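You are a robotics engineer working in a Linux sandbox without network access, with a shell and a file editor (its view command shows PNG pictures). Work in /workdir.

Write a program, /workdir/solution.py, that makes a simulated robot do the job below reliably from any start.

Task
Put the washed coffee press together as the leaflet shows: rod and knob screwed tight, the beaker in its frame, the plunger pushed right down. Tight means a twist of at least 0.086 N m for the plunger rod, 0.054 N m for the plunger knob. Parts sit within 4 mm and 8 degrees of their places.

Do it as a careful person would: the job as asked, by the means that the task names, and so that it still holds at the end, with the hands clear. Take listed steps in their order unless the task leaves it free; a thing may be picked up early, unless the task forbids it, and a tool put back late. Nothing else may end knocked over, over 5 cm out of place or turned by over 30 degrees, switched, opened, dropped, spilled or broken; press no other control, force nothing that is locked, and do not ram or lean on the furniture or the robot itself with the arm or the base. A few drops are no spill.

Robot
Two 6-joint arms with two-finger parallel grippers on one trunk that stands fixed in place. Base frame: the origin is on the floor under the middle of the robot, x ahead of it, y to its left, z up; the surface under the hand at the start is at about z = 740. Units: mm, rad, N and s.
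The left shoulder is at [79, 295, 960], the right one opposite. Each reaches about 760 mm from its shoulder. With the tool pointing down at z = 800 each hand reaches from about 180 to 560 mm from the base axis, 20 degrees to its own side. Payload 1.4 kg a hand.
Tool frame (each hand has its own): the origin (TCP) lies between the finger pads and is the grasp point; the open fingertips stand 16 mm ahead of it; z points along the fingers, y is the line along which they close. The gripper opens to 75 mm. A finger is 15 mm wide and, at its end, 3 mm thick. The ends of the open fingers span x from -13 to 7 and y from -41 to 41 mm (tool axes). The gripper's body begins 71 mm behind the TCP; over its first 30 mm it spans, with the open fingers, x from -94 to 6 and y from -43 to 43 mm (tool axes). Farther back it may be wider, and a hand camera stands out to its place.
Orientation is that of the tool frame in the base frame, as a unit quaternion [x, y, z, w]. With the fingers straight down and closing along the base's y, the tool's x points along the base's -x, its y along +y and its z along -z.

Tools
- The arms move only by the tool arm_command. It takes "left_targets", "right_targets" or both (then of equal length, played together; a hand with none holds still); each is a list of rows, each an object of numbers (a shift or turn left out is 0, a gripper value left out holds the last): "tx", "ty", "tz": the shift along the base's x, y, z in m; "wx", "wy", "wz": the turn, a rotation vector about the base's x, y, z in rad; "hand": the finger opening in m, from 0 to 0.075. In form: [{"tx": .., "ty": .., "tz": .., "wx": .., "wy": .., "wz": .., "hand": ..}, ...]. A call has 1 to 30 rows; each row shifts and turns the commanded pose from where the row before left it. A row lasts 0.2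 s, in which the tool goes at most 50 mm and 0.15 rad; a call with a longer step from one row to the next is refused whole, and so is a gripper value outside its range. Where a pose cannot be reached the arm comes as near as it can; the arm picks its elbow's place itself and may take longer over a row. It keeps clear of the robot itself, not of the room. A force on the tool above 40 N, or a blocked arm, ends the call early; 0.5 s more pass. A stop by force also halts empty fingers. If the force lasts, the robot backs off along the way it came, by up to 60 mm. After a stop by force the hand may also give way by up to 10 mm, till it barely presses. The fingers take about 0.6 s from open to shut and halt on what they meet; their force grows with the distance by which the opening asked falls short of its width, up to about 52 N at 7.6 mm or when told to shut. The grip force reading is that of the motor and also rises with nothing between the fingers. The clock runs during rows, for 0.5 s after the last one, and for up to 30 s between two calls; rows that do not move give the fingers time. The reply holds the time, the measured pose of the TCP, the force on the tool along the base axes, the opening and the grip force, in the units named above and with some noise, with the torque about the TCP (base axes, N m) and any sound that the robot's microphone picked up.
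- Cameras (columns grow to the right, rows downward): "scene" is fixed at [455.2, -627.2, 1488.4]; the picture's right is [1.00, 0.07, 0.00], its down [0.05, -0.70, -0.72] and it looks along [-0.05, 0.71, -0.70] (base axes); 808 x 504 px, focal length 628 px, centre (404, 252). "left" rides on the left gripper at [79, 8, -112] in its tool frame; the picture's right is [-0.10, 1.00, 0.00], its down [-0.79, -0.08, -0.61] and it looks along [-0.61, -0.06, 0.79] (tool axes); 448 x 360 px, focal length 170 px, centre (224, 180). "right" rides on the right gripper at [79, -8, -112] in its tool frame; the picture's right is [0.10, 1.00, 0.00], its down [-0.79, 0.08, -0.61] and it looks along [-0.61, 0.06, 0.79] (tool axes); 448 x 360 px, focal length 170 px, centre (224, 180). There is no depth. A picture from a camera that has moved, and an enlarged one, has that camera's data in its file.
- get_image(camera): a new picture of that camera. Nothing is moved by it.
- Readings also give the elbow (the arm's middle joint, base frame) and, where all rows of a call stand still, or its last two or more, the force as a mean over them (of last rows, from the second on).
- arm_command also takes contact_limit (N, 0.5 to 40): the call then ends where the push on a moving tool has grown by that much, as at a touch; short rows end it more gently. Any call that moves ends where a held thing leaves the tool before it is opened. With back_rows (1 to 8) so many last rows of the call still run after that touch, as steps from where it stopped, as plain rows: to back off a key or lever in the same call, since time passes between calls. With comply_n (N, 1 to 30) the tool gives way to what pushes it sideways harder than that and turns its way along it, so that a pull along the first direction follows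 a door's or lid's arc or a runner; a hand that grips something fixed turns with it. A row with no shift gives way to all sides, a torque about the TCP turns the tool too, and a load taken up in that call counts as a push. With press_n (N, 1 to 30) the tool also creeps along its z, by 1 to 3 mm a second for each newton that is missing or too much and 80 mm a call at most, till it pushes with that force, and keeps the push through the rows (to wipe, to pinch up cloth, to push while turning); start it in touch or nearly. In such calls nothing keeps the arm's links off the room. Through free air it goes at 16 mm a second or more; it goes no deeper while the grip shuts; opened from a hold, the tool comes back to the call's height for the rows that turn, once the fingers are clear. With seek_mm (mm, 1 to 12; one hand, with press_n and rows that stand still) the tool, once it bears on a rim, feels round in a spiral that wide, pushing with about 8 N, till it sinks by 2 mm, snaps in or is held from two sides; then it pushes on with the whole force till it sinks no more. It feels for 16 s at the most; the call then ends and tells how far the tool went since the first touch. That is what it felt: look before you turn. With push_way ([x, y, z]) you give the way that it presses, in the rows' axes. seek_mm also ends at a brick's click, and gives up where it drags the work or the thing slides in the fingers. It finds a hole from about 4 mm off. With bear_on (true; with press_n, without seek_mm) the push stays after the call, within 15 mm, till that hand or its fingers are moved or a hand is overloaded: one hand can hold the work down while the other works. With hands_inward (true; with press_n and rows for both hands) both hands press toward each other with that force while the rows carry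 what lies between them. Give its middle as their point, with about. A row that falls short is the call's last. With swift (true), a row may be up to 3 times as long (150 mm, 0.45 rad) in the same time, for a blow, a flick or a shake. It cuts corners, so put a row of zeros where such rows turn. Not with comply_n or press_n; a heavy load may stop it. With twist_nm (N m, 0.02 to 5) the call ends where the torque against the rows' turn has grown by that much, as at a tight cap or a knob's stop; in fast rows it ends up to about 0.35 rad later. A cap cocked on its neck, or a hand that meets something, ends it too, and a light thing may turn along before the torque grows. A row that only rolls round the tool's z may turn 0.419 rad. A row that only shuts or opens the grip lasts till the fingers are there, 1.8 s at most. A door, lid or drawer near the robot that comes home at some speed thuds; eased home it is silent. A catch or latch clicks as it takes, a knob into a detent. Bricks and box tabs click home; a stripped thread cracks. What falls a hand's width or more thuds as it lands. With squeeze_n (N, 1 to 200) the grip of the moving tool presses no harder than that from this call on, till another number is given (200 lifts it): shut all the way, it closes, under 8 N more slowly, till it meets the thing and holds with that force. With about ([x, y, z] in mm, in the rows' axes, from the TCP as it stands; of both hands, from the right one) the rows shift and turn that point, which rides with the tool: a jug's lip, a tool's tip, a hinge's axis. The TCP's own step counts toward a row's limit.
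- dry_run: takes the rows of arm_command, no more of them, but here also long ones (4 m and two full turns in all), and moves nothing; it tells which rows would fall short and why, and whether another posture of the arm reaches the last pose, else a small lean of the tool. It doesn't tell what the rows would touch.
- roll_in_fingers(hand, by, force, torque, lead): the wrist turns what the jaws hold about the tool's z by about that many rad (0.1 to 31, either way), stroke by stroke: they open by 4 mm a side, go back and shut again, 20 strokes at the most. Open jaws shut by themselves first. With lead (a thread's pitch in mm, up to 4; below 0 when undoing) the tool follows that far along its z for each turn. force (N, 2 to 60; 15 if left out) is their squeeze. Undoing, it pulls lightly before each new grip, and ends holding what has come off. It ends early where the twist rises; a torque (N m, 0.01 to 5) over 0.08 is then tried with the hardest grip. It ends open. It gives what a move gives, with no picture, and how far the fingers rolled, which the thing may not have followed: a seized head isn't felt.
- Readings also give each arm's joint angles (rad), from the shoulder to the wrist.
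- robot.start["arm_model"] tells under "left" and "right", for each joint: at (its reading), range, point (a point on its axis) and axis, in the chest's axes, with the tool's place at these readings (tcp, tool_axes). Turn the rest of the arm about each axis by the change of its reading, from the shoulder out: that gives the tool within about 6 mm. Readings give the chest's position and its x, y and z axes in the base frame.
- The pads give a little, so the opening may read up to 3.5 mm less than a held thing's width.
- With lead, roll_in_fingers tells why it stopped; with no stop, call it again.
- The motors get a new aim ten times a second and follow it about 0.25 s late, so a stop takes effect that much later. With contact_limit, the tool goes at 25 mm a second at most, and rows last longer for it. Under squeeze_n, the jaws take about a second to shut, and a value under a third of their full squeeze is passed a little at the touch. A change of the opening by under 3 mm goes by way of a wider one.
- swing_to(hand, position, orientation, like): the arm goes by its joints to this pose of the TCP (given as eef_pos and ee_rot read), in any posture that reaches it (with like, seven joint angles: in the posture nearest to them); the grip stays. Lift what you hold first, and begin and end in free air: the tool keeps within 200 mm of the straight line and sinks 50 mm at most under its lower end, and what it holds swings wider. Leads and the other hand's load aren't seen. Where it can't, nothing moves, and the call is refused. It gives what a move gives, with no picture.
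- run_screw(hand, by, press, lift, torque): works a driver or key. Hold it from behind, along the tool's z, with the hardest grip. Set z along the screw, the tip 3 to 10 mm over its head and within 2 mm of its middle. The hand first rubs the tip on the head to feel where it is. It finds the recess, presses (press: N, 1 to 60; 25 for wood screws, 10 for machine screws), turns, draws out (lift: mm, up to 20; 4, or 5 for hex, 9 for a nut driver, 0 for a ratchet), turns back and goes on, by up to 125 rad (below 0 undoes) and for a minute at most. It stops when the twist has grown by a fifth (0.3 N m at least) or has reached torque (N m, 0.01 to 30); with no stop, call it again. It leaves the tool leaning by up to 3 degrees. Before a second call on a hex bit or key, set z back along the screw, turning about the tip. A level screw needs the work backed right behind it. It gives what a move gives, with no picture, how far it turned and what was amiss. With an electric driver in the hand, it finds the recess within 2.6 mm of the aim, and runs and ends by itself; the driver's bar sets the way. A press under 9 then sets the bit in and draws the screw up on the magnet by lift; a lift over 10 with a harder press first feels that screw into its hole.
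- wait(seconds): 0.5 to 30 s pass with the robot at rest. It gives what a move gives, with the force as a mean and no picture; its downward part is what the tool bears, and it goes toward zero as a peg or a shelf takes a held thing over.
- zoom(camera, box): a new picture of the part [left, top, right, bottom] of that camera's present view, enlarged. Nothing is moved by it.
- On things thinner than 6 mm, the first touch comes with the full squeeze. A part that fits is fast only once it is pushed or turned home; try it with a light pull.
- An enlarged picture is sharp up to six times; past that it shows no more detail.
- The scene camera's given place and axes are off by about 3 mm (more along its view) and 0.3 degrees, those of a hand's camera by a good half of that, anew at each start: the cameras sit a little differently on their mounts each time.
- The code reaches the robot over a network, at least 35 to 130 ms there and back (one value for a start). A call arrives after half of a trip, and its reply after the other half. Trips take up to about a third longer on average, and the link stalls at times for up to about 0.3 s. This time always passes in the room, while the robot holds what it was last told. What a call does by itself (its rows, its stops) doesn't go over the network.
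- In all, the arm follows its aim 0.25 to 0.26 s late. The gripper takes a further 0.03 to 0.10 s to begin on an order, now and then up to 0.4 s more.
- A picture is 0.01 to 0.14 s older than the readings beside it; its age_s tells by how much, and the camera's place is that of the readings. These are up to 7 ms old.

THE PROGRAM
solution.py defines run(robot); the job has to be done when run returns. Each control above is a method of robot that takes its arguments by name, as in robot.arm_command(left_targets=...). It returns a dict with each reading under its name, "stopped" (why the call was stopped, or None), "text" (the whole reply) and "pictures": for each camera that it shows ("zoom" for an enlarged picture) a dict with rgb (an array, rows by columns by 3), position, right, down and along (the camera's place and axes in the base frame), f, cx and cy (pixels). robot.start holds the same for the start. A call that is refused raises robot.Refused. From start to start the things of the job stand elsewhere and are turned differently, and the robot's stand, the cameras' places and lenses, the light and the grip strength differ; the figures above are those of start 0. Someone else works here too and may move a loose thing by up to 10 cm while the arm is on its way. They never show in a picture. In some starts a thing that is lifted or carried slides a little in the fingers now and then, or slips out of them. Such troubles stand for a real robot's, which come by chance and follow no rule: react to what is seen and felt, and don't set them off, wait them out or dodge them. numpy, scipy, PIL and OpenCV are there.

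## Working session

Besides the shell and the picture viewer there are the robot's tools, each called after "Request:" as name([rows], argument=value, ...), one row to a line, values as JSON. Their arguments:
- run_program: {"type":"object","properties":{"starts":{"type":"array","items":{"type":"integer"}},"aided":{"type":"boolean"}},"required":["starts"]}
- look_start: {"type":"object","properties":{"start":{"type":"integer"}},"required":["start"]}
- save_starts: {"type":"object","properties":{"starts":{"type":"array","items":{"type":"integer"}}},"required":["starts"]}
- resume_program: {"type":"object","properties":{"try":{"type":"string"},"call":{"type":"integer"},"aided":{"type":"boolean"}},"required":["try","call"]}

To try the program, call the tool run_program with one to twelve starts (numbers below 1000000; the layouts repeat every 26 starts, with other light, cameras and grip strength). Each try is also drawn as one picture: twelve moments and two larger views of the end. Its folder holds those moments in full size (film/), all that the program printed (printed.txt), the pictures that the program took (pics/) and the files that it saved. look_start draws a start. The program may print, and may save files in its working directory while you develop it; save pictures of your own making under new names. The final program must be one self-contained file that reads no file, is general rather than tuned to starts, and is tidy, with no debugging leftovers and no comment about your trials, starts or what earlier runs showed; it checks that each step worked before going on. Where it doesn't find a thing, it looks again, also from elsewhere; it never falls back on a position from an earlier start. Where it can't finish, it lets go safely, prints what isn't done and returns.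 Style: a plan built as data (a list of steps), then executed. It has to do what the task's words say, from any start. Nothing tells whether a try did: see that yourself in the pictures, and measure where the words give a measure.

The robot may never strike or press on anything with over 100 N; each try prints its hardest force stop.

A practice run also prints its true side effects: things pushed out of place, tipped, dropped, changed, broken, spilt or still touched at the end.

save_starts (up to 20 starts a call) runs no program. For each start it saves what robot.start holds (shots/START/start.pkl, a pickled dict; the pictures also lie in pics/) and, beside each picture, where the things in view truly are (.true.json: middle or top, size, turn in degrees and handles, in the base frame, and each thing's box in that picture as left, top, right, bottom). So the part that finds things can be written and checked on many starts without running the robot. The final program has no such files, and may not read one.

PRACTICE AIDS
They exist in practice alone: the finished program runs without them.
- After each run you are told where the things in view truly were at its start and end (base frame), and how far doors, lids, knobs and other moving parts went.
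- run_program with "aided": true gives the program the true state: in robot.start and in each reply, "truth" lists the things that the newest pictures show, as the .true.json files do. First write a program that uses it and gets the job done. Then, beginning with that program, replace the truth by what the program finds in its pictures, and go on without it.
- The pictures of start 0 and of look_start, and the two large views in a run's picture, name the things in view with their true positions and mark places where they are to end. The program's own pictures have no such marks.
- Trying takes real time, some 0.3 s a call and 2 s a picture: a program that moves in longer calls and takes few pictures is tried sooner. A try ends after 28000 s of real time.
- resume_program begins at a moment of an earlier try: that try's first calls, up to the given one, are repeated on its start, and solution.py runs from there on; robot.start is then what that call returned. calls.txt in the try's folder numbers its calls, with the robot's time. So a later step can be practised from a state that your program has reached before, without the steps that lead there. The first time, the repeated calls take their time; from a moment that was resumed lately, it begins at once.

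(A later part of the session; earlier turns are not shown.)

```bash
cd /workdir; wc -l src/*.py; cat src/a_geometry.py src/b_shapes.py
```

```text
  133 src/a_geometry.py
   90 src/b_shapes.py
  205 src/c_vision.py
  128 src/d_belief.py
  233 src/e_arm.py
  174 src/f_scene.py
  178 src/g_plan.py
  308 src/h_job.py
   15 src/z_run.py
 1464 total
"""Puts a coffee press together with two soft arms, guided by their hand cameras.

Lengths are in mm, angles in rad, forces in N. PLAN, at the end of the file, lists the steps.
"""
from collections import namedtuple
from dataclasses import dataclass
from itertools import product, takewhile

import cv2
import numpy as np
from numpy.linalg import inv, norm
from scipy.spatial.transform import Rotation

TABLE = 740.0
X, Y, Z = np.eye(3)


class Trouble(Exception):
    """A step did not work out."""


# ---------------------------------------------------------------- geometry

def turn(vector):
    return cv2.Rodrigues(np.asarray(vector, float))[0]


def rotvec(matrix):
    return Rotation.from_matrix(matrix).as_rotvec()


def frame(position, rotation=np.eye(3)):
    pose = np.eye(4)
    pose[:3, :3], pose[:3, 3] = rotation, position
    return pose


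def apply(pose, points):
    return np.asarray(points, float) @ pose[:3, :3].T + pose[:3, 3]


def unit(vector):
    return vector / np.maximum(norm(vector, axis=-1, keepdims=True), 1e-12)


def difference(a, b):
    """Shift and turn that take pose b to pose a."""
    return np.r_[a[:3, 3] - b[:3, 3], rotvec(a[:3, :3] @ b[:3, :3].T)]


def moved(pose, step):
    return frame(pose[:3, 3] + step[:3], turn(step[3:]) @ pose[:3, :3])


def spun(pose, centre, vector):
    """The pose turned by a rotation vector about a point."""
    return frame(centre, turn(vector)) @ frame(-centre) @ pose


def lean_between(a, b):
    """The rotation vector that takes direction a to direction b."""
    axis = np.cross(a, b)
    return unit(axis) * np.arctan2(norm(axis), a @ b)


def pointing(position, yaw, tilt):
    """Tool pose with the fingers leaning by tilt from straight down, towards the heading yaw."""
    return frame(position, turn(Z * yaw) @ turn(Y * (np.pi - tilt)))


def heading(tool):
    return np.arctan2(-tool[0, 1], tool[1, 1])


def camera_pose(picture):
    axes = np.array([picture["right"], picture["down"], picture["along"]]).T
    return frame(picture["position"], Rotation.from_matrix(axes).as_matrix())


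# ---------------------------------------------------------------- arm kinematics

AXES = np.array([Z, Y, Y, Y, X, Z])
LINKS = np.array([[20, 0, 0], [0, 0, 264], [-60, 0, 245], [0, 0, 73.5], [0, 0, 0], [44, 0, 166.6]])
LOWEST = np.array([-2.2, -1.2, 0.5, -1.45, -1.3, -1.95])
HIGHEST = np.array([2.2, 1.9, 2.9, 1.45, 1.3, 1.95])
MASSES = np.array([1.4, 1.0, 0.45, 0.4, 0.7])


class Posture:
    """An arm's links at given joint angles."""

    def __init__(self, base, angles):
        self.frames = []
        rotation, point = np.eye(3), base
        for axis, link, angle in zip(AXES, LINKS, angles):
            rotation = rotation @ turn(axis * angle)
            self.frames.append(frame(point, rotation))
            point = point + rotation @ link
        self.frames = np.array(self.frames)
        self.tool = frame(point, rotation)
        self.points = self.frames[:, :3, 3]
        self.axes = np.einsum("nij,nj->ni", self.frames[:, :3, :3], AXES)

    def jacobian(self, point):
        return np.vstack([np.cross(self.axes, point - self.points).T, self.axes.T])

    def weight(self):
        """The torque of the arm's own weight about each joint, in N m."""
        centres = np.vstack([(self.points[1:] + self.points[[2, 3, 4, 5, 5]])[:4] / 2, apply(self.tool, [-38, 0, -100])])
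        levers = centres[None] - self.points[:, None]
        torques = np.einsum("jmk,jk->jm", np.cross(levers, -Z), self.axes) * MASSES * 0.00981
        return np.triu(torques, -1).sum(1)


def solve(base, tool):
    """The joint angles that give a tool pose, or None out of reach."""
    wrist = apply(tool, -LINKS[5]) - base
    swing = np.arctan2(wrist[1], wrist[0])
    axes = turn(-Z * swing) @ tool[:3, :3]
    pitch = np.arctan2(axes[0, 2], axes[2, 2]) % (2 * np.pi)
    out = np.hypot(*wrist[:2]) - LINKS[0, 0] - LINKS[3, 2] * np.sin(pitch)
    up = wrist[2] - LINKS[3, 2] * np.cos(pitch)
    upper, fore = norm(LINKS[1:3], axis=1)
    cosine = (out ** 2 + up ** 2 - upper ** 2 - fore ** 2) / (2 * upper * fore)
    if abs(cosine) > 1:
        return None
    bend = np.arccos(cosine)
    shoulder = np.arctan2(out, up) - np.arctan2(fore * np.sin(bend), upper + fore * cosine)
    elbow = bend - np.arctan2(LINKS[2, 0], LINKS[2, 2])
    return np.array([swing, shoulder, elbow, pitch - shoulder - elbow,
                     -np.arcsin(axes[1, 2]), np.arctan2(axes[1, 0], axes[1, 1])])


# ---------------------------------------------------------------- the parts

@dataclass
class Shape:
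    """A round part, with heights from its foot.

    rings (radius, height) and walls (radius, from, to) are its visible edges; solids (inner radius,
    outer radius, from, to) hide what lies behind them; marks (height, inner radius, outer radius,
    look, poor share, good share) tell it from other things; rest is its foot's height over the table,
    quality the share of its edges that a picture usually shows.
    """
    radius: float
    height: float
    rest: float = 0.0
    mass: float = 0.02
    quality: float = 0.65
    rings: tuple = ()
    walls: tuple = ()
    solids: tuple = ()
    ball: tuple = ()
    holes: tuple = ()
    marks: tuple = ()


SHAPES = {
    "cross plate": Shape(
        29, 18, rings=((29, 1.8), (29, 0), (24.9, 1.8), (24.9, 0), (9.1, 1.8), (3, 18)), walls=((4, 4, 16.5),),
        solids=((24.9, 29, 0, 1.8), (0, 4, 0, 17)),
        marks=((2, 25.5, 28.3, "grey", .25, .75), (2, 34, 40, "wood", .5, .95), (2, 13, 20, "wood", .25, .6),
               (4, 0, 6, "grey", .3, .8))),
    "mesh disc": Shape(
        30, 1, rest=18, mass=0.01, quality=0.8, rings=((30.1, 0.8), (4.25, 0.8)), solids=((4.25, 30, 0, 0.8),),
        marks=((1, 14, 22, "grey", .75, .95), (1, 22, 27, "grey", .6, .95), (1, 35, 41, "wood", .5, .95),
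               (1, 6, 20, "lit", .55, .85), (1, 0, 2.5, "wood", -.3, .3))),
    "spring plate": Shape(
        29.5, 4, rest=18, quality=0.6, rings=((9, 3.8), (4.25, 3.8), (28.8, 2.5)), holes=(8, 18, 4.3, 2.3),
        solids=((4.25, 28, 0, 2.3), (4.25, 9, 0, 3.8)),
        marks=((3, 7, 11, "grey", .5, .9), (3, 24, 27, "grey", .4, .8), (3, 16, 20, "wood", .05, .25),
               (3, 35, 41, "wood", .5, .95))),
    "rod": Shape(
        8, 148, rest=8, mass=0.04, quality=0.54, rings=((8, 0), (8, 16), (3, 139), (2, 148)),
        walls=((8, 1, 15), (3, 26, 137), (2.5, 140, 147)), solids=((0, 8, 0, 16), (0, 3, 16, 139), (0, 2.5, 139, 147.5)),
        marks=((17, 0, 6, "grey", .2, .8), (8, 12, 17, "wood", .5, .9), (16, 8, 8, "rim", .1, .6),
               (145, 0, 2, "grey", .1, .7))),
    "lid": Shape(
        35.5, 38, mass=0.04, rings=((35.5, 13), (9.2, 36.6), (3.4, 37.7)), walls=((9.2, 26, 36),),
        solids=((3.4, 9.2, 20, 36.6), (3.4, 35.5, 12.5, 13), (3.4, 28, 13, 18), (3.4, 18, 18, 23)),
        marks=((17, 15, 30, "grey", .45, .8), (13, 41, 47, "wood", .45, .9), (33, 0, 7, "dark", .4, .85),
               (17, 18, 30, "lit", .5, .9))),
    "knob": Shape(
        13.3, 25, mass=0.01, quality=0.73, ball=(13.2, 12), solids=((0, 11, 5, 19), (0, 7, 1, 23)),
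        marks=((12, 0, 10, "dark", .5, .9), (12, 0, 10, "grey", .3, .7), (12, 20, 27, "wood", .6, .95),
               (12, 20, 27, "lit", .6, .95))),
    "frame": Shape(
        37, 73, quality=0.68, rings=((36.8, 73), (34.2, 55.5), (36.8, 5.5)), solids=((34.2, 35, 55.5, 72),),
        marks=((6, 0, 30, "grey", .2, .6), (73, 36.8, 36.8, "rim", .1, .6), (5.5, 36.8, 36.8, "rim", .05, .5))),
    "beaker": Shape(
        33, 118.5, mass=0.1, quality=0.62, rings=((33.1, 118.4), (31.7, 118.6)), walls=((33, 5, 112),),
        marks=((118.5, 32.3, 32.3, "rim", .1, .7),)),
}


def hidden_by_solids(solids, points, eye, margin):
    """Which points have one of the solids, grown by margin, between them and the eye."""
    if not len(solids):
        return np.zeros(len(points), bool)
    inner, outer, low, high = np.array(solids, float).T[:, :, None]
    ray = eye - points
    rise = np.where(abs(ray[:, 2]) < 1e-6, 1e-6, ray[:, 2])
    ends = np.array([(low - margin - points[:, 2]) / rise, (high + margin - points[:, 2]) / rise])
    first, last = np.clip(ends.min(0), 0, 1), np.clip(ends.max(0), 0, 1)
    nearest = np.clip(-(points * ray)[:, :2].sum(1) / np.maximum((ray[:, :2] ** 2).sum(1), 1e-9), first, last)
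    radii = norm(points[:, :2] + np.array([first, last, nearest])[..., None] * ray[:, :2], axis=-1)
    return ((last > first) & (radii[2] < outer + margin) & (radii[:2].max(0) > inner - margin)).any(0)


def hidden_by_hand(opening, points, eye):
    """Which points, in the tool's frame, lie behind the fingers or the gripper's body."""
    half = opening / 2
    blocks = [[(0, 0, 1, 18), (0, 0, -1, 70), (1, 0, 0, 8), (-1, 0, 1.1, 25), (0, -side, 0, 1 - half),
               (0, side, .36, half + 10.5)] for side in (1, -1)]
    blocks.append([(0, 0, 1, -56), (0, 0, -1, 200), (1, 0, 0, 6), (-1, 0, 0, 96), (0, 1, 0, 48), (0, -1, 0, 48)])
    blocks = np.array(blocks)
    room = blocks[..., 3:] - blocks[..., :3] @ points.T
    rate = blocks[..., :3] @ (eye - points).T
    limit = room / np.where(abs(rate) < 1e-9, 1e-9, rate)
    first, last = np.where(rate < 0, limit, 0).max(1), np.where(rate >= 0, limit, 1).min(1)
    return (np.minimum(last, 1) > np.maximum(first, 0)).any(0)
```

```bash
cd /workdir; cat src/c_vision.py src/d_belief.py
```

```text
# ---------------------------------------------------------------- reading pictures

Fit = namedtuple("Fit", "pose covariance quality points weights")


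def warmth(rgb):
    """Red over blue: high on wood, low on steel, and the same in shadow."""
    smooth = cv2.GaussianBlur(rgb.astype(np.float32), (0, 0), 0.8) + 8
    return np.log(smooth[..., 0] / smooth[..., 2])


def wood_tone(rgb):
    """Warmth and brightness of the table's wood in a camera's picture."""
    values = warmth(rgb)
    wood = (values > 0.3) & (values < 0.9)
    if wood.mean() < 0.01:
        return 0.55, 120.0
    tone = np.percentile(values[wood], 70)
    return tone, np.median(rgb.mean(2)[wood & (abs(values - tone) < 0.06)])


def grain(image):
    """The cosine and sine of twice the direction across the edges at each pixel; small where there is no edge."""
    dx, dy = cv2.Sobel(image, -1, 1, 0) / 8, cv2.Sobel(image, -1, 0, 1) / 8
    xx, yy, xy = (cv2.GaussianBlur(p.sum(2), (0, 0), 0.8) for p in (dx * dx, dy * dy, dx * dy))
    return np.array([xx - yy, 2 * xy]) / (xx + yy + 0.035 ** 2)


class View:
    """A picture, and the pose from which it is believed to be taken."""

    def __init__(self, picture, pose, tone):
        wood, light = tone
        self.pose, self.focal = pose, picture["f"]
        self.centre = np.array([picture["cx"], picture["cy"]]) - 0.5
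        self.rgb = picture["rgb"]
        smooth = cv2.GaussianBlur(self.rgb.astype(np.float32), (0, 0), 0.6)
        bright, cool = smooth.mean(2) / light, wood - warmth(self.rgb)
        self.grey = np.clip((cool - 0.08) / 0.3, 0, 1)
        self.dark = np.clip((0.62 - bright) / 0.2, 0, 1)
        self.colour = np.dstack([bright, 2 * (smooth[..., 0] - np.exp(wood - 0.5) * smooth[..., 2]) / light])
        self.rough = np.dstack([0.3 * np.minimum(bright, 1.2), np.clip(cool / 0.5, 0, 1)])
        self.inside = np.ones(bright.shape)

    @property
    def eye(self):
        return self.pose[:3, 3]

    def project(self, points):
        local = (np.asarray(points, float) - self.eye) @ self.pose[:3, :3]
        return self.centre + self.focal * local[..., :2] / np.maximum(local[..., 2:], 1)

    @staticmethod
    def sample(image, pixels):
        pixels = pixels.astype(np.float32)
        return cv2.remap(image.astype(np.float32), pixels[..., 0], pixels[..., 1], cv2.INTER_LINEAR)

    def likeness(self, shape, foot, xs, ys):
        """How well an upright shape's marks match, for each place on a grid."""
        step, result = xs[1] - xs[0], 1.0
        for height, inner, outer, look, poor, good in shape.marks:
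            pixels = self.project(np.stack(np.broadcast_arrays(xs[None], ys[:, None], foot + height), -1))
            inside = self.sample(self.inside, pixels)
            span = np.arange(-int(outer / step) - 2, int(outer / step) + 3) * step
            radius, angle = np.hypot(span, span[:, None]), np.arctan2(span[:, None], span)
            ring = np.clip(1 + np.minimum(radius - inner, outer - radius) / step, 0, 1)

            def mean(image, weight=1.0):
                kernel = (ring * weight / ring.sum()).astype(np.float32)
                return cv2.filter2D(image, -1, kernel, borderType=cv2.BORDER_CONSTANT)

            if look == "rim":
                cosine, sine = grain(self.sample(self.colour, pixels)) * cv2.erode(inside, np.ones((5, 5)))
                share = mean(cosine, np.cos(2 * angle)) + mean(sine, np.sin(2 * angle))
            else:
                mask = self.sample(self.grey if look in ("grey", "wood") else self.dark, pixels)
                share = mean((1 - mask if look in ("wood", "lit") else mask) * inside)
            share = (share / np.maximum(mean(inside), 0.75) - poor) / (good - poor)
            result = result * np.clip(np.minimum(share, 0.9 + 0.1 * share), 0, None)
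        return result ** (1 / len(shape.marks))

    def candidates(self, shape, foot, low, high, count):
        """The best places, with their likeness, for an upright shape within a rectangle."""
        step, pad = 1.5, 34
        xs, ys = (np.arange(a - pad * step, b + pad * step, step) for a, b in zip(low, high))
        score = cv2.GaussianBlur(self.likeness(shape, foot, xs, ys).astype(np.float32), (0, 0), 0.7)
        score, xs, ys = score[pad:-pad, pad:-pad], xs[pad:-pad], ys[pad:-pad]
        for _ in range(count):
            row, column = np.unravel_index(score.argmax(), score.shape)
            if score[row, column] < 0.45:
                return
            yield float(score[row, column]), np.array([xs[column], ys[row], foot])
            score[np.hypot(xs - xs[column], ys[:, None] - ys[row]) < 20] = 0

    def outline(self, stack, pose, hidden):
        """Points and directions, in its own frame, along the edges that a stack of shapes turns to the eye."""
        eye, points, tangents, solids = apply(inv(pose), self.eye), [], [], []

        def circle(centre, radius, u=X, v=Y):
            angle = np.linspace(0, 2 * np.pi, int(14 + 2.4 * radius), endpoint=False)[:, None]
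            points.append(centre + radius * (np.cos(angle) * u + np.sin(angle) * v))
            tangents.append(np.cos(angle) * v - np.sin(angle) * u)

        for shape, foot in stack:
            solids += [(a, b, foot + low, foot + high) for a, b, low, high in shape.solids]
            for radius, height in shape.rings:
                circle(Z * (foot + height), radius)
            for (radius, low, high), side in product(shape.walls, (1, -1)):
                angle = np.arctan2(eye[1], eye[0]) + side * np.arccos(min(1, radius / np.hypot(*eye[:2])))
                heights = foot + np.linspace(low, high, int(4 + (high - low) / 2.5))[:, None]
                points.append([radius * np.cos(angle), radius * np.sin(angle), 0] + heights * Z)
                tangents.append(0 * heights + Z)
            if shape.ball:
                radius, centre = shape.ball[0], Z * (foot + shape.ball[1])
                ray = eye - centre
                sine, across = radius / norm(ray), unit(np.cross(ray, [0.01, 0, 1]))
                for u in (across, np.cross(unit(ray), across)):
                    circle(centre + ray * sine ** 2, radius * np.sqrt(1 - sine ** 2), u, np.cross(unit(ray), u))
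            if shape.holes:
                count, pitch, radius, height = shape.holes
                angles = np.linspace(0, 2 * np.pi, 96, endpoint=False)
                tracks = apply(pose, [np.c_[out * np.cos(angles), out * np.sin(angles), 0 * angles + foot + height]
                                      for out in pitch + radius * np.array([0, -1.4, 1.3])])
                middle, inner, outer = self.sample(self.colour, self.project(tracks))
                odd = np.minimum(norm(middle - inner, axis=1), norm(middle - outer, axis=1))
                phase = np.angle(np.exp(1j * count * angles) @ (odd * ~hidden(tracks[0], self.eye)))
                for angle in (phase + 2 * np.pi * np.arange(count)) / count:
                    circle(np.array([pitch * np.cos(angle), pitch * np.sin(angle), foot + height]), radius)
        points, tangents = np.vstack(points), np.vstack(tangents)
        free = ~hidden_by_solids(solids, points, eye, -0.1)
        return points[free], tangents[free]

    def shifts(self, stack, pose, deviation, hidden, count):
        """The shifts across the view, of about that deviation, that best lay a stack's outline on edges."""
        points, tangents = self.outline(stack, pose, hidden)
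        points, tangents = apply(pose, points), tangents @ pose[:3, :3].T
        seen = ~hidden(points, self.eye)
        if seen.sum() < 12:
            return
        points, tangents = points[seen], tangents[seen]
        step = np.median((points - self.eye) @ self.pose[:3, 2]) / self.focal
        scale = min(1, 1.3 * step)
        image = grain(cv2.resize(self.colour, None, fx=scale, fy=scale, interpolation=cv2.INTER_AREA))
        along = unit(self.project(points + 0.1 * tangents) - self.project(points)) @ [1j, 1]
        reach = int(np.clip(3 * deviation, 4, 30) * scale / step)
        grid = np.mgrid[-reach:reach + 1, -reach:reach + 1].reshape(2, -1).T
        pixels = (self.project(points) + 0.5) * scale - 0.5 + grid[:, None]
        score = self.sample(image[0], pixels) @ (along ** 2).real - self.sample(image[1], pixels) @ (along ** 2).imag
        grid = grid * step / scale
        score = score / len(points) - 0.01 * (norm(grid, axis=1) / deviation) ** 2
        for _ in range(count):
            best = grid[score.argmax()]
            yield self.pose[:3, :2] @ best
            score[norm(grid - best, axis=1) < 2.5] = -np.inf

    def edges(self, points, tangents, reach, image):
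        """For each outline point: its normal in the picture, the distance to the nearest edge, and a weight."""
        pixels = self.project(points)
        along = unit(self.project(points + 0.1 * tangents) - pixels)
        normal = along[:, ::-1] * [1, -1]
        step = max(0.5, reach / 4)
        offsets = np.arange(-12, 13) * step
        line = pixels[:, None] + offsets[:, None] * normal[:, None]
        profile = sum(self.sample(image, line + k * along[:, None]) for k in (-1.2, 0, 1.2)) / 3
        slope = norm(profile[:, 2:] - profile[:, :-2], axis=2)
        usual = max(0.04, 0.4 * np.percentile(slope.max(1), 70))
        before, here, after = slope[:, :-2], slope[:, 1:-1], slope[:, 2:]
        distance = offsets[2:-2] + step / 2 * (before - after) / np.minimum(before - 2 * here + after, -1e-9)
        peak = (here > before) & (here >= after)
        weight = peak * here ** 2 / (here ** 2 + usual ** 2) * np.exp(-0.5 * np.minimum(abs(distance) / reach, 9) ** 2)
        best = np.arange(len(points)), weight.argmax(1)
        return normal, np.where(peak[best], distance[best], 0), weight[best]

    def fit(self, stack, start, spread, reach, hidden):
        """Moves a stack's pose, within the covariance spread, till its outline lies on the picture's edges.

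        Edges are sought reach mm from the outline at first; hidden tells which points other things cover.
        """
        pose, prior = start, inv(spread)
        for index, span in enumerate(np.r_[reach, np.geomspace(reach, 0.2, int(4 + 2.5 * np.log(reach / 0.2))), 0.2]):
            if index % 3 == 0:
                local, directions = self.outline(stack, pose, hidden)
                pixels = self.project(apply(pose, local))
                seen = ((pixels > 4) & (pixels < np.array(self.inside.shape[::-1]) - 5)).all(1)
                total = (len(local) + seen.sum()) / 2
                seen &= ~hidden(apply(pose, local), self.eye)
                local, directions = local[seen], directions[seen]
                if len(local) < max(12, 0.15 * total):
                    return None
            points = apply(pose, local)
            ahead = (points - self.eye) @ self.pose[:3, :3]
            width = max(0.7, span * self.focal / max(np.median(ahead[:, 2]), 1))
            normal, error, weight = self.edges(points, directions @ pose[:3, :3].T, width,
                                               self.rough if span > 1.5 else self.colour)
            gradient = np.c_[normal, -(normal * ahead[:, :2]).sum(1) / ahead[:, 2]] * self.focal / ahead[:, 2:]
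            gradient = gradient @ self.pose[:3, :3].T
            jacobian = np.c_[gradient, np.cross(points - pose[:3, 3], gradient)] / width
            information = jacobian.T @ (jacobian * weight[:, None])
            pull = jacobian.T @ (weight * error / width)
            last, pose = pose, moved(pose, np.linalg.solve(information + prior, pull - prior @ difference(pose, start)))
        covariance = inv(information / 4 + np.diag(1 / np.square([40, 40, 40, .5, .5, .5])))
        quality = weight.sum() / max(len(weight), 0.35 * total)
        return Fit(moved(last, covariance @ pull / 4), covariance, quality, points, weight)


# ---------------------------------------------------------------- what the robot believes

class Belief:
    """One Kalman filter over the errors of both arms and the poses of all things."""

    def __init__(self):
        self.mean, self.covariance = np.zeros(0), np.zeros((0, 0))

    def add(self, deviation, mean=0.0):
        index = slice(len(self.mean), len(self.mean) + len(deviation))
        self.mean = np.pad(self.mean, (0, len(deviation)))
        self.covariance = np.pad(self.covariance, (0, len(deviation)))
        self.reset(index, mean, deviation)
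        return index

    def reset(self, index, mean, deviation, like=None):
        """Sets a block anew; like is the Jacobian of what it is derived from."""
        rows = np.zeros_like(self.covariance[index]) if like is None else like @ self.covariance
        self.mean[index], self.covariance[index], self.covariance[:, index] = mean, rows, rows.T
        self.covariance[index, index] = 0 if like is None else rows @ like.T
        self.loosen(index, deviation)

    def loosen(self, index, deviation):
        self.covariance[index, index] += np.diag(np.square(deviation))

    def fade(self, index, keep, deviation):
        self.mean[index] *= keep
        self.covariance[index] *= keep
        self.covariance[:, index] *= keep
        self.loosen(index, np.sqrt(1 - keep ** 2) * np.asarray(deviation))

    def surprise(self, model, noise):
        """How many deviations a measurement lies from what is expected."""
        residual, jacobian = model()
        return np.sqrt(residual @ np.linalg.solve(jacobian @ self.covariance @ jacobian.T + noise, residual))

    def update(self, model, noise):
        """Takes in a measurement; model gives its residual and Jacobian at the present mean."""
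        prior = self.mean
        for _ in range(3):
            residual, jacobian = model()
            gain = np.linalg.solve(jacobian @ self.covariance @ jacobian.T + noise, jacobian @ self.covariance).T
            self.mean = prior + gain @ (residual + jacobian @ (self.mean - prior))
        rest = np.eye(len(prior)) - gain @ jacobian
        self.covariance = rest @ self.covariance @ rest.T + gain @ noise @ gain.T


def spread(across, up, lean):
    """Deviations of a pose."""
    return np.array([across, across, up, lean, lean, lean])


class Thing:
    """A part, or a stack of parts on one axis, that stands in the room or rides in a hand."""

    def __init__(self, belief, name):
        self.belief, self.name, self.shape = belief, name, SHAPES[name]
        self.parts = {name: 0.0}
        self.index, self.axes = belief.add(np.ones(6)), np.eye(3)
        self.holder, self.known, self.merit = None, False, 0.0
        self.handle = None

    @property
    def stack(self):
        return [(SHAPES[name], foot) for name, foot in self.parts.items()]

    @property
    def local(self):
        """The pose in the frame of the hand that holds it, else in the room."""
        state = self.belief.mean[self.index]
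        return frame(state[:3], turn(state[3:]) @ self.axes)

    @property
    def pose(self):
        return self.holder.tool @ self.local if self.holder else self.local

    @property
    def foot(self):
        return self.pose[:3, 3]

    @property
    def axis(self):
        return self.pose[:3, 2]

    @property
    def height(self):
        return max(foot + shape.height for shape, foot in self.stack)

    def point(self, height):
        return self.foot + self.axis * height

    def put(self, local, deviation, holder=None, like=None):
        self.axes, self.holder, self.known = local[:3, :3], holder, True
        self.belief.reset(self.index, np.r_[local[:3, 3], 0, 0, 0], deviation, like)

    def stand(self, place, deviation, guide=None):
        """Takes it to stand upright on its support, about at a place that is known from the thing guide."""
        like = guide and guide.jacobian() * spread(1, 0, 0)[:, None]
        self.put(frame([*place[:2], TABLE + self.shape.rest]), spread(deviation, 0.2, 0.003), like=like)

    def mount(self, base, height, deviation):
        """Takes it to sit on the axis of a standing thing, about at a height."""
        self.put(base.pose @ frame(Z * height), deviation, like=base.jacobian())

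    def jacobian(self):
        result = self.holder.jacobian(self.foot) if self.holder else np.zeros((6, len(self.belief.mean)))
        result[:, self.index] = np.kron(np.eye(2), self.holder.tool[:3, :3] if self.holder else np.eye(3))
        return result

    def columns(self):
        """Upright cylinders (x, y, radius, top) that enclose it."""
        result = [(*self.foot[:2], shape.radius, self.foot[2] + foot + shape.height) for shape, foot in self.stack]
        if self.name == "frame":
            ends = [(0, 84)] if self.handle is None else [(self.handle * out, 11) for out in (46, 60, 74)]
            result += [(*(self.foot + offset)[:2], radius, self.foot[2] + 108) for offset, radius in ends]
        return result

    def balls(self):
        """Balls (x, y, z, radius), in its own frame, that roughly cover it."""
        result = []
        for shape, foot in self.stack:
            rim = [] if shape.radius < 15 else np.arange(8) * np.pi / 4
            for height in np.linspace(0, shape.height, int(1.5 + shape.height / 25)):
                result.append((0, 0, foot + height, min(shape.radius, 8)))
                result += [(shape.radius * np.cos(a) * .85, shape.radius * np.sin(a) * .85, foot + height, 6) for a in rim]
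        return np.array(result)
```

```bash
cd /workdir; cat src/e_arm.py src/f_scene.py
```

```text
# ---------------------------------------------------------------- moving an arm

OPEN = 75.0
STIFFNESS = np.array([80, 80, 80, 10, 10, 10])
PLAY = np.array([2.5, 2, 2, 2.5, 2.5, 4]) / 1000
LINK_BALLS = ((1, 0, 0, 100, 45), (1, 0, 0, 180, 45), (1, 0, 0, 264, 55), (2, -60, 0, 60, 45), (2, -60, 0, 130, 36),
              (2, -60, 0, 190, 36), (2, -60, 0, 245, 38), (3, -65, 0, 73, 44), (4, 0, 0, 0, 38))
HAND_BALLS = ((-44, 0, -125, 35), (-15, 24, -86, 27), (-15, -24, -86, 27), (-72, 24, -86, 27), (-72, -24, -86, 27),
              (30, 0, -135, 14), (58, 0, -132, 14), (84, 0, -124, 25))
FINGER_BALLS = ((0, 2, 11, 6), (-4, 4, 0, 10), (-10, 7, -17, 15), (-13, 11, -38, 18), (-38, 11, -36, 18),
                (-14, 13, -56, 18), (-45, 13, -56, 18), (-74, 13, -56, 18))


class Arm:
    """One arm: where its tool truly is, and how to move it in spite of soft, sticking joints."""

    def __init__(self, robot, side, belief):
        self.robot, self.side, self.belief = robot, side, belief
        self.outward = 1 if side == "left" else -1
        self.base = np.array(robot.start["chest position"]) + [60, 300 * self.outward, 0.2]
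        self.home = solve(self.base, pointing([290, 300 * self.outward, 1030], 0, 0.35))
        self.offset = belief.add(np.full(6, 0.03))
        self.gain = belief.add(np.full(6, 0.015))
        self.sag = belief.add([1e-5, 0.002, 0.002, 0.008, 0.008, 1e-5], [0, 0.001, 0.001, 0.008, 0.008, 0])
        self.play = belief.add(PLAY)
        self.mount = belief.add(spread(1.8, 1.8, 0.003))
        self.drag = np.array([[8, 17, 15, 19, 19, 16], [-7, -17, -23, -20, -18, -16]]) / 1000
        self.kick = np.array([[14, 27, 22, 21, 20, 20], [14, 32, 28, 21, 20, 20]]) / 1000
        self.held, self.angles = None, None
        self.take(robot.start)
        self.aim = self.angles
        picture = robot.start["pictures"][side]
        self.lens = inv(Posture(self.base, self.angles).tool) @ camera_pose(picture)
        self.focal, self.size = picture["f"], np.array(picture["rgb"].shape[1::-1])
        self.tone = wood_tone(picture["rgb"])

    def take(self, reply):
        """Takes the readings of a reply; the tool's position refines the rounded joint angles."""
        angles = np.delete(reply[self.side + "_joint angles"], 2) - [0, 0, 0, 0, np.pi / 2, 0]
        angles = angles * np.where([1, 0, 0, 0, 1, 1], -self.outward, 1)
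        posture = Posture(self.base, angles)
        jacobian = posture.jacobian(posture.tool[:3, 3])[:3]
        miss = reply[self.side + "_eef_pos"] - posture.tool[:3, 3]
        self.note(angles + np.linalg.solve(jacobian.T @ jacobian + 300 ** 2 * np.eye(6), jacobian.T @ miss))
        self.opening, self.twist = reply[self.side + "_opening"], reply[self.side + "_moment"][2]
        self.support = reply[self.side + "_wrist_force"][2]

    def note(self, angles):
        if self.angles is not None:
            travel = abs(angles - self.angles).max()
            self.belief.fade(self.play, np.exp(-travel / 0.1 - 0.05 * min(1, travel / 0.005)), PLAY)
        self.angles, self.torque = angles, Posture(self.base, angles).weight()

    # ---- the true pose

    def terms(self, angles, torque):
        """The errors of the joint readings: each is a block of the belief times a factor."""
        return (self.offset, 1), (self.play, 1), (self.gain, angles - [0, .4, 1.6, .8, 0, 0]), (self.sag, torque)

    def error(self, angles, torque):
        return sum(self.belief.mean[index] * factor for index, factor in self.terms(angles, torque))

    @property
    def true_angles(self):
        return self.angles + self.error(self.angles, self.torque)

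    @property
    def posture(self):
        return Posture(self.base, self.true_angles)

    @property
    def tool(self):
        return self.posture.tool

    @property
    def eye(self):
        return self.tool @ moved(self.lens, self.belief.mean[self.mount])

    def jacobian(self, point, of_camera=False):
        """How a point on the hand, or one fixed to its camera, moves with the belief."""
        result, posture = np.zeros((6, len(self.belief.mean))), self.posture
        for index, factor in self.terms(self.angles, self.torque):
            result[:, index] = posture.jacobian(point) * factor
        if of_camera:
            axes = posture.tool[:3, :3]
            result[:, self.mount] = np.block([[axes, np.cross(axes.T, point - self.eye[:3, 3]).T], [0 * axes, axes]])
        return result

    def reading_for(self, true_angles):
        angles = true_angles - self.error(self.angles, self.torque)
        for _ in range(2):
            angles = true_angles - self.error(angles, Posture(self.base, angles).weight())
        return angles

    def solve(self, tool, margin=0.0):
        """True joint angles for a tool pose, or None where the joints cannot give it."""
        angles = solve(self.base, tool)
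        if angles is None:
            return None
        reading = angles - self.belief.mean[self.offset]
        return angles if np.all((reading > LOWEST + margin) & (reading < HIGHEST - margin)) else None

    def balls(self, true_angles, opening):
        """Balls (x, y, z, radius) that cover the links and the hand, and others that cover the fingers."""
        posture = Posture(self.base, true_angles)
        links = [(*apply(posture.frames[link], centre), radius) for link, *centre, radius in LINK_BALLS]
        hand, fingers = np.array(HAND_BALLS, float), np.array(FINGER_BALLS) + [0, opening / 2, 0, 0]
        fingers = np.vstack([fingers, fingers * [1, -1, 1, 1]])
        for balls in (hand, fingers):
            balls[:, :3] = apply(posture.tool, balls[:, :3])
        return np.vstack([links, hand]), fingers, posture.tool

    # ---- commands

    def command(self, rows, **options):
        reply = self.robot.arm_command(**{self.side + "_targets": rows}, **options)
        self.take(reply)
        if reply["stopped"]:
            self.aim = self.angles
            raise Trouble(f"the {self.side} arm {reply['stopped']}")

    def send(self, aims, swift=False):
        """Leads the motors through joint aims, a row or more for each."""
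        rows, last = [], Posture(self.base, self.aim).tool
        for aim in aims:
            whole = difference(Posture(self.base, aim).tool, last)
            count = int(max(norm(whole[:3]) / 45, norm(whole[3:]) / 0.14) / (3 if swift else 1)) + 1
            for between in np.linspace(self.aim, aim, count + 1)[1:]:
                pose = Posture(self.base, between).tool
                step = difference(pose, last) / [1000, 1000, 1000, 1, 1, 1]
                rows.append(dict(zip(("tx", "ty", "tz", "wx", "wy", "wz"), step.tolist())))
                last = pose
            self.aim = aim
        for first in range(0, len(rows), 30):
            self.command(rows[first:first + 30], swift=swift)

    def grip(self, opening, force=200):
        """Sets the fingers and waits for them."""
        self.command([{"hand": opening / 1000}] + [{"tx": 0.0}] * (0 if opening else 2), squeeze_n=force)

    def bearing(self, angles, push=0.0):
        """How far the aims must lie from the joints to bear the load and to push down with a force."""
        posture = Posture(self.base, angles)
        weight = 9.81 * sum(shape.mass for shape, _ in self.held.stack) if self.held else 0
        return posture.jacobian(posture.tool[:3, 3])[2] * (weight - push) / 1000 / STIFFNESS

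    def rest(self, push=0.0):
        """Aims that leave the joints where they are."""
        return self.angles + self.drag.mean(0) + self.bearing(self.angles, push)

    def leads(self, path, push=0.0):
        """Aims for a path of true joint angles; each leads its joint by the friction that it has shown."""
        aims, last, lead = [], self.angles, self.drag.mean(0)
        for angles, force in zip(map(self.reading_for, path), np.broadcast_to(push, len(path))):
            step, last = angles - last, angles
            lead = np.where(step > 2e-4, self.drag[0], np.where(step < -2e-4, self.drag[1], lead))
            aims.append(angles + lead + self.bearing(angles, force))
        return aims

    def follow(self, path, push=0.0, learn=True, swift=False):
        """Goes through true joint angles, comes to rest at the last, and learns from what it fell short."""
        aims, end, run = self.leads(path, push), self.reading_for(path[-1]), np.zeros(6)
        for step in np.diff([self.true_angles, *path], axis=0):
            run = np.where(run * step < 0, 0, run) + step
        self.send(aims + [aims[-1]] * 2 + [end + self.drag.mean(0) + self.bearing(end, push)], swift)
        if learn:
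            miss = np.clip(end - self.angles, -0.02, 0.02) * (abs(run) > 0.015)
            self.drag += miss * (0.15 + 0.3 * np.array([run > 0, run < 0]))

    def line(self, start, goal, pace=12.0):
        """True joint angles along the straight line between two tool poses, or None out of reach."""
        step = difference(goal, start)
        count = int(max(norm(step[:3]) / pace, norm(step[3:]) / 0.1)) + 2
        path = [self.solve(moved(start, step * share), -0.06) for share in np.linspace(0, 1, count + 1)[1:]]
        return None if any(angles is None for angles in path) else path

    def arc(self, start, centre, angle, pace=0.11):
        """True joint angles along a tool pose's turn about the upright through centre, as far as they reach."""
        turns = np.linspace(0, angle, int(abs(angle) / pace) + 3)[1:]
        return list(takewhile(lambda angles: angles is not None, (self.solve(spun(start, centre, Z * by), -0.06) for by in turns)))

    def glide(self, goal, pace=12.0, **options):
        path = self.line(self.tool, goal, pace)
        if path is None:
            raise Trouble(f"the {self.side} arm cannot reach its goal")
        self.follow(path, **options)

    def anchor(self):
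        """Gives the aims anew as a pose, since rows only ever shift them."""
        self.aim = self.rest()
        pose = Posture(self.base, self.aim).tool
        self.take(self.robot.swing_to(hand=self.side, position=pose[:3, 3].tolist(),
                                      orientation=Rotation.from_matrix(pose[:3, :3]).as_quat().tolist()))

    def nudge(self, step):
        """Turns joints by a few mrad with one short pulse, and learns how hard they stick."""
        before, way = self.angles, np.sign(step) * (abs(step) > 3e-4)
        index = (way < 0).astype(int), np.arange(6)
        size = np.minimum(abs(step), 0.012)
        self.send([self.rest() + way * (self.kick[index] + size / 0.35), self.rest()])
        short = size - (self.angles - before) * way
        self.kick[index] += abs(way) * np.clip(1.5 * short, -0.005, 0.004)

    def trim(self, point, goal, free, tolerance):
        """Brings a point of the hand onto the line through goal along free, chiefly with the wrist."""
        local, across = apply(inv(self.tool), point), np.eye(3) - np.outer(free, free) / (free @ free)
        for _ in range(6):
            point = apply(self.tool, local)
            miss = across @ (goal - point)
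            if norm(miss) < tolerance:
                return
            ease = np.array([0, 0, .08, 1, 1, 0])
            jacobian = across @ self.posture.jacobian(point)[:3] * ease
            self.nudge(ease * np.linalg.solve(jacobian.T @ jacobian + np.eye(6), jacobian.T @ miss))

    def reach(self, goal, tolerance=1.5):
        """Glides to a tool pose and works off what the joints fell short."""
        for _ in range(4):
            self.glide(goal)
            miss = goal[:3, 3] - self.tool[:3, 3]
            if abs(miss @ goal[:3, 2]) < tolerance and norm(miss) < 5:
                break
        if norm(miss) > 10:
            raise Trouble(f"the {self.side} arm falls short of its goal")
        self.trim(self.tool[:3, 3], goal[:3, 3], goal[:3, 2], tolerance / 2)

    def wiggle(self, push):
        """Circles the hand a little from the wrist while it pushes down."""
        centre, turns = self.rest(push), np.linspace(0, 4 * np.pi, 16)
        size = np.ptp(self.drag, axis=0) / 2 + np.linspace(0, 0.012, 16)[:, None]
        self.send([centre] + list(centre + size * np.c_[np.zeros((16, 3)), np.cos(turns), np.sin(turns), 0 * turns]) + [centre])


# ---------------------------------------------------------------- keeping track of the things

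GOOD_FIT = 0.42
TILES = ([20, 0, 244, 180], [204, 0, 428, 180])
HANDLE = ((48, 88), (56, 97), (66, 98), (73, 88), (75, 72), (75, 56))
REGION = np.array([[200, -480], [740, 480]])


class Scene:
    """Both arms, the things on the table, and the ways of looking at them."""

    def __init__(self, robot):
        self.robot, self.belief = robot, Belief()
        self.arms = [Arm(robot, side, self.belief) for side in ("left", "right")]
        self.things = {name: Thing(self.belief, name) for name in SHAPES}
        self.board = []

    def other(self, arm):
        return self.arms[arm is self.arms[0]]

    def standing(self, but=()):
        return [thing for thing in self.things.values() if thing.known and not thing.holder and thing not in but]

    def snap(self, arm, box):
        picture = self.robot.zoom(camera=arm.side, box=[float(edge) for edge in box])["pictures"]["zoom"]
        return View(picture, arm.eye, arm.tone)

    def cover(self, thing):
        """A function that tells which points the hands or the other things hide from an eye."""
        hands = [(arm.opening, inv(arm.tool)) for arm in self.arms]
        others = [([(a, b, foot + low, foot + high) for shape, foot in other.stack for a, b, low, high in shape.solids],
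                   inv(other.pose)) for other in self.things.values() if other.known and other is not thing]

        def hidden(points, eye):
            return np.any([hidden_by_hand(opening, apply(back, points), apply(back, eye)) for opening, back in hands]
                          + [hidden_by_solids(solids, apply(back, points), apply(back, eye), 0.4) for solids, back in others], 0)
        return hidden

    def doubt(self, arm, thing):
        """The covariance of a thing's pose against an arm's camera, and its deviation across the view."""
        jacobian = thing.jacobian() - arm.jacobian(thing.foot, of_camera=True)
        covariance = jacobian @ self.belief.covariance @ jacobian.T
        middle = thing.point(thing.height / 2)
        ray = unit(middle - arm.eye[:3, 3])
        across = (np.eye(3) - np.outer(ray, ray)) @ np.c_[np.eye(3), np.cross(np.eye(3), middle - thing.foot).T]
        return covariance, np.sqrt(np.linalg.eigvalsh(across @ covariance @ across.T).max())

    def accept(self, arm, eye, thing, fit, limit=4.5):
        """Takes a fit, made from the camera pose eye, into the belief unless it is too far from what is expected."""
        middle = np.average(fit.points, axis=0, weights=fit.weights)
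        ray, lean = middle - eye[:3, 3], 0.006 + 0.8 / max(np.ptp(fit.points @ fit.pose[:3, 2]), 25)
        flaws = np.c_[0.008 * np.r_[ray, 0, 0, 0], np.eye(6, 3) * (0.08 + 0.0004 * norm(ray)),
                      lean * np.r_[np.cross(np.eye(3), fit.pose[:3, 3] - middle).T, np.eye(3)]]
        into = np.kron(np.eye(2), eye[:3, :3].T)
        noise, seen = into @ (fit.covariance + flaws @ flaws.T) @ into.T, inv(eye) @ fit.pose

        def model():
            jacobian = thing.jacobian() - arm.jacobian(thing.foot, of_camera=True)
            return difference(seen, inv(arm.eye) @ thing.pose), np.kron(np.eye(2), arm.eye[:3, :3].T) @ jacobian

        if self.belief.surprise(model, noise) > limit:
            return False
        self.belief.update(model, noise)
        return True

    def track(self, arm, view, thing):
        """Measures a thing near the pose in which it is expected; tells whether it is there."""
        view.pose = arm.eye
        covariance, across = self.doubt(arm, thing)
        covariance = 4 * covariance + np.diag(spread(0.5, 0.5, 0.005) ** 2)
        hidden = self.cover(thing)
        fits = [view.fit(thing.stack, thing.pose, covariance, np.clip(2.5 * across, 0.8, 3), hidden)]
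        if across > 1.5 or not fits[0] or fits[0].quality < 0.5:
            fits += [view.fit(thing.stack, frame(shift) @ thing.pose, covariance, 1.4, hidden)
                     for shift in view.shifts(thing.stack, thing.pose, across + 1, hidden, 2)]
        fit = max(filter(None, fits), key=lambda fit: fit.quality, default=None)
        enough = np.interp(across, [2.5, 6], [GOOD_FIT, 0.52])
        return fit is not None and fit.quality > enough and self.accept(arm, view.pose, thing, fit)

    def search(self, view, thing, roam):
        """Likely poses of a standing thing in a view, within roam of its place, as (merit, fit)."""
        low, high = REGION
        if thing.known:
            low, high = np.maximum(low, thing.foot[:2] - roam), np.minimum(high, thing.foot[:2] + roam)
        hidden = self.cover(thing)
        for likeness, place in view.candidates(thing.shape, TABLE + thing.shape.rest, low, high, 3):
            ray = place + Z * thing.height / 2 - view.eye
            fits = [view.fit(thing.stack, frame(place + ray * depth), np.diag(spread(20, 20, 0.03) ** 2), 3.5, hidden)
                    for depth in (0, -0.06, 0.06)]
            fit = max(filter(None, fits), key=lambda fit: fit.quality, default=None)
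            if fit and fit.quality > GOOD_FIT:
                yield min(likeness, 1) * min(fit.quality / thing.shape.quality, 1.05), fit

    def spot(self, arm, view, things, roam=np.inf):
        """Searches a view for things, the best matches first, and gives those that it found.

        Each sighting adds to a thing's merit; a match elsewhere counts only if it has more merit than that.
        """
        view.pose, found = arm.eye, []
        finds = [(merit - 0.2 * (thing.name == "beaker"), merit, thing, fit)
                 for thing in things for merit, fit in self.search(view, thing, roam) if merit > 0.68]
        for _, merit, thing, fit in sorted(finds, key=lambda find: -find[0]):
            place = apply(arm.eye @ inv(view.pose), fit.pose[:3, 3])
            rivals = [other for other in self.standing([thing])
                      if norm((other.foot - place)[:2]) < 0.8 * (other.shape.radius + thing.shape.radius)]
            if thing in found or any(other in found or other.merit > merit for other in rivals):
                continue
            if thing.known and self.accept(arm, view.pose, thing, fit):
                thing.merit += merit
            elif merit > thing.merit and self.adopt(arm, view.pose, thing, fit, place):
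                thing.merit = merit
            else:
                continue
            found.append(thing)
            for other in rivals:
                other.known, other.merit = False, 0.0
        return found

    def adopt(self, arm, eye, thing, fit, place):
        """Takes a fit as a thing's new place, if the thing can stand there at the size that it shows."""
        before = self.belief.mean.copy(), self.belief.covariance.copy(), thing.axes, thing.known
        thing.stand(place, 60)
        if self.accept(arm, eye, thing, fit):
            return True
        self.belief.mean, self.belief.covariance, thing.axes, thing.known = before
        return False

    def find_handle(self, view):
        """Finds which way the frame's black handle points, if the view shows it."""
        holder = self.things["frame"]
        angles = np.linspace(0, 2 * np.pi, 120, endpoint=False)
        headings = np.c_[np.cos(angles), np.sin(angles), 0 * angles]
        points = holder.foot + np.array([headings * out + Z * up for out, up in HANDLE]).transpose(1, 0, 2)
        seen = ~self.cover(holder)(points.reshape(-1, 3), view.eye).reshape(points.shape[:2])
        score = (view.sample(view.dark, view.project(points)) * seen).mean(1)
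        score = (score + np.roll(score, 1) + np.roll(score, -1)) / 3
        if score.max() > 0.6:
            holder.handle = headings[score.argmax()]

    def window(self, arm, things, margin, near=None):
        """The part of an arm's picture that shows the things, or what of them is near a point."""
        back, low, high = inv(arm.eye), [], []
        for thing in things:
            balls = thing.balls()
            if near is not None:
                distance = norm(apply(thing.pose, balls[:, :3]) - near, axis=1)
                balls = balls[distance < max(45, distance.min() + 28)]
            local = apply(back @ thing.pose, balls[:, :3])
            depth = np.maximum(local[:, 2:], 20)
            pixels = arm.size / 2 + arm.focal * local[:, :2] / depth
            room = arm.focal * (balls[:, 3:] + margin + 2 * self.doubt(arm, thing)[1]) / depth * 1.2
            low.append((pixels - room).min(0))
            high.append((pixels + room).max(0))
        low, high = np.clip(np.min(low, 0), 0, arm.size), np.clip(np.max(high, 0), 0, arm.size)
        half = arm.size / 2 * np.clip(((high - low) / arm.size).max(), 1 / 6, 1)
        centre = np.clip((low + high) / 2, half, arm.size - half)
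        return np.r_[centre - half, centre + half]

    def look(self, arm, *things, near=None):
        """Measures things in one enlarged picture; tells for each whether it was seen."""
        view = self.snap(arm, self.window(arm, things, 3, near))
        return [self.track(arm, view, thing) or
                (not thing.holder and self.doubt(arm, thing)[1] > 2 and bool(self.spot(arm, view, [thing], 25)))
                for thing in things]

    def orient(self, arm, target):
        """Lets a camera that is unsure of its pose measure the things round a target."""
        if self.doubt(arm, target)[1] > 3:
            around = [thing for thing in self.standing() if norm(thing.foot - target.foot) < 170]
            view = self.snap(arm, self.window(arm, around, 0))
            for thing in sorted(around, key=lambda thing: -thing.shape.quality):
                self.track(arm, view, thing)
```

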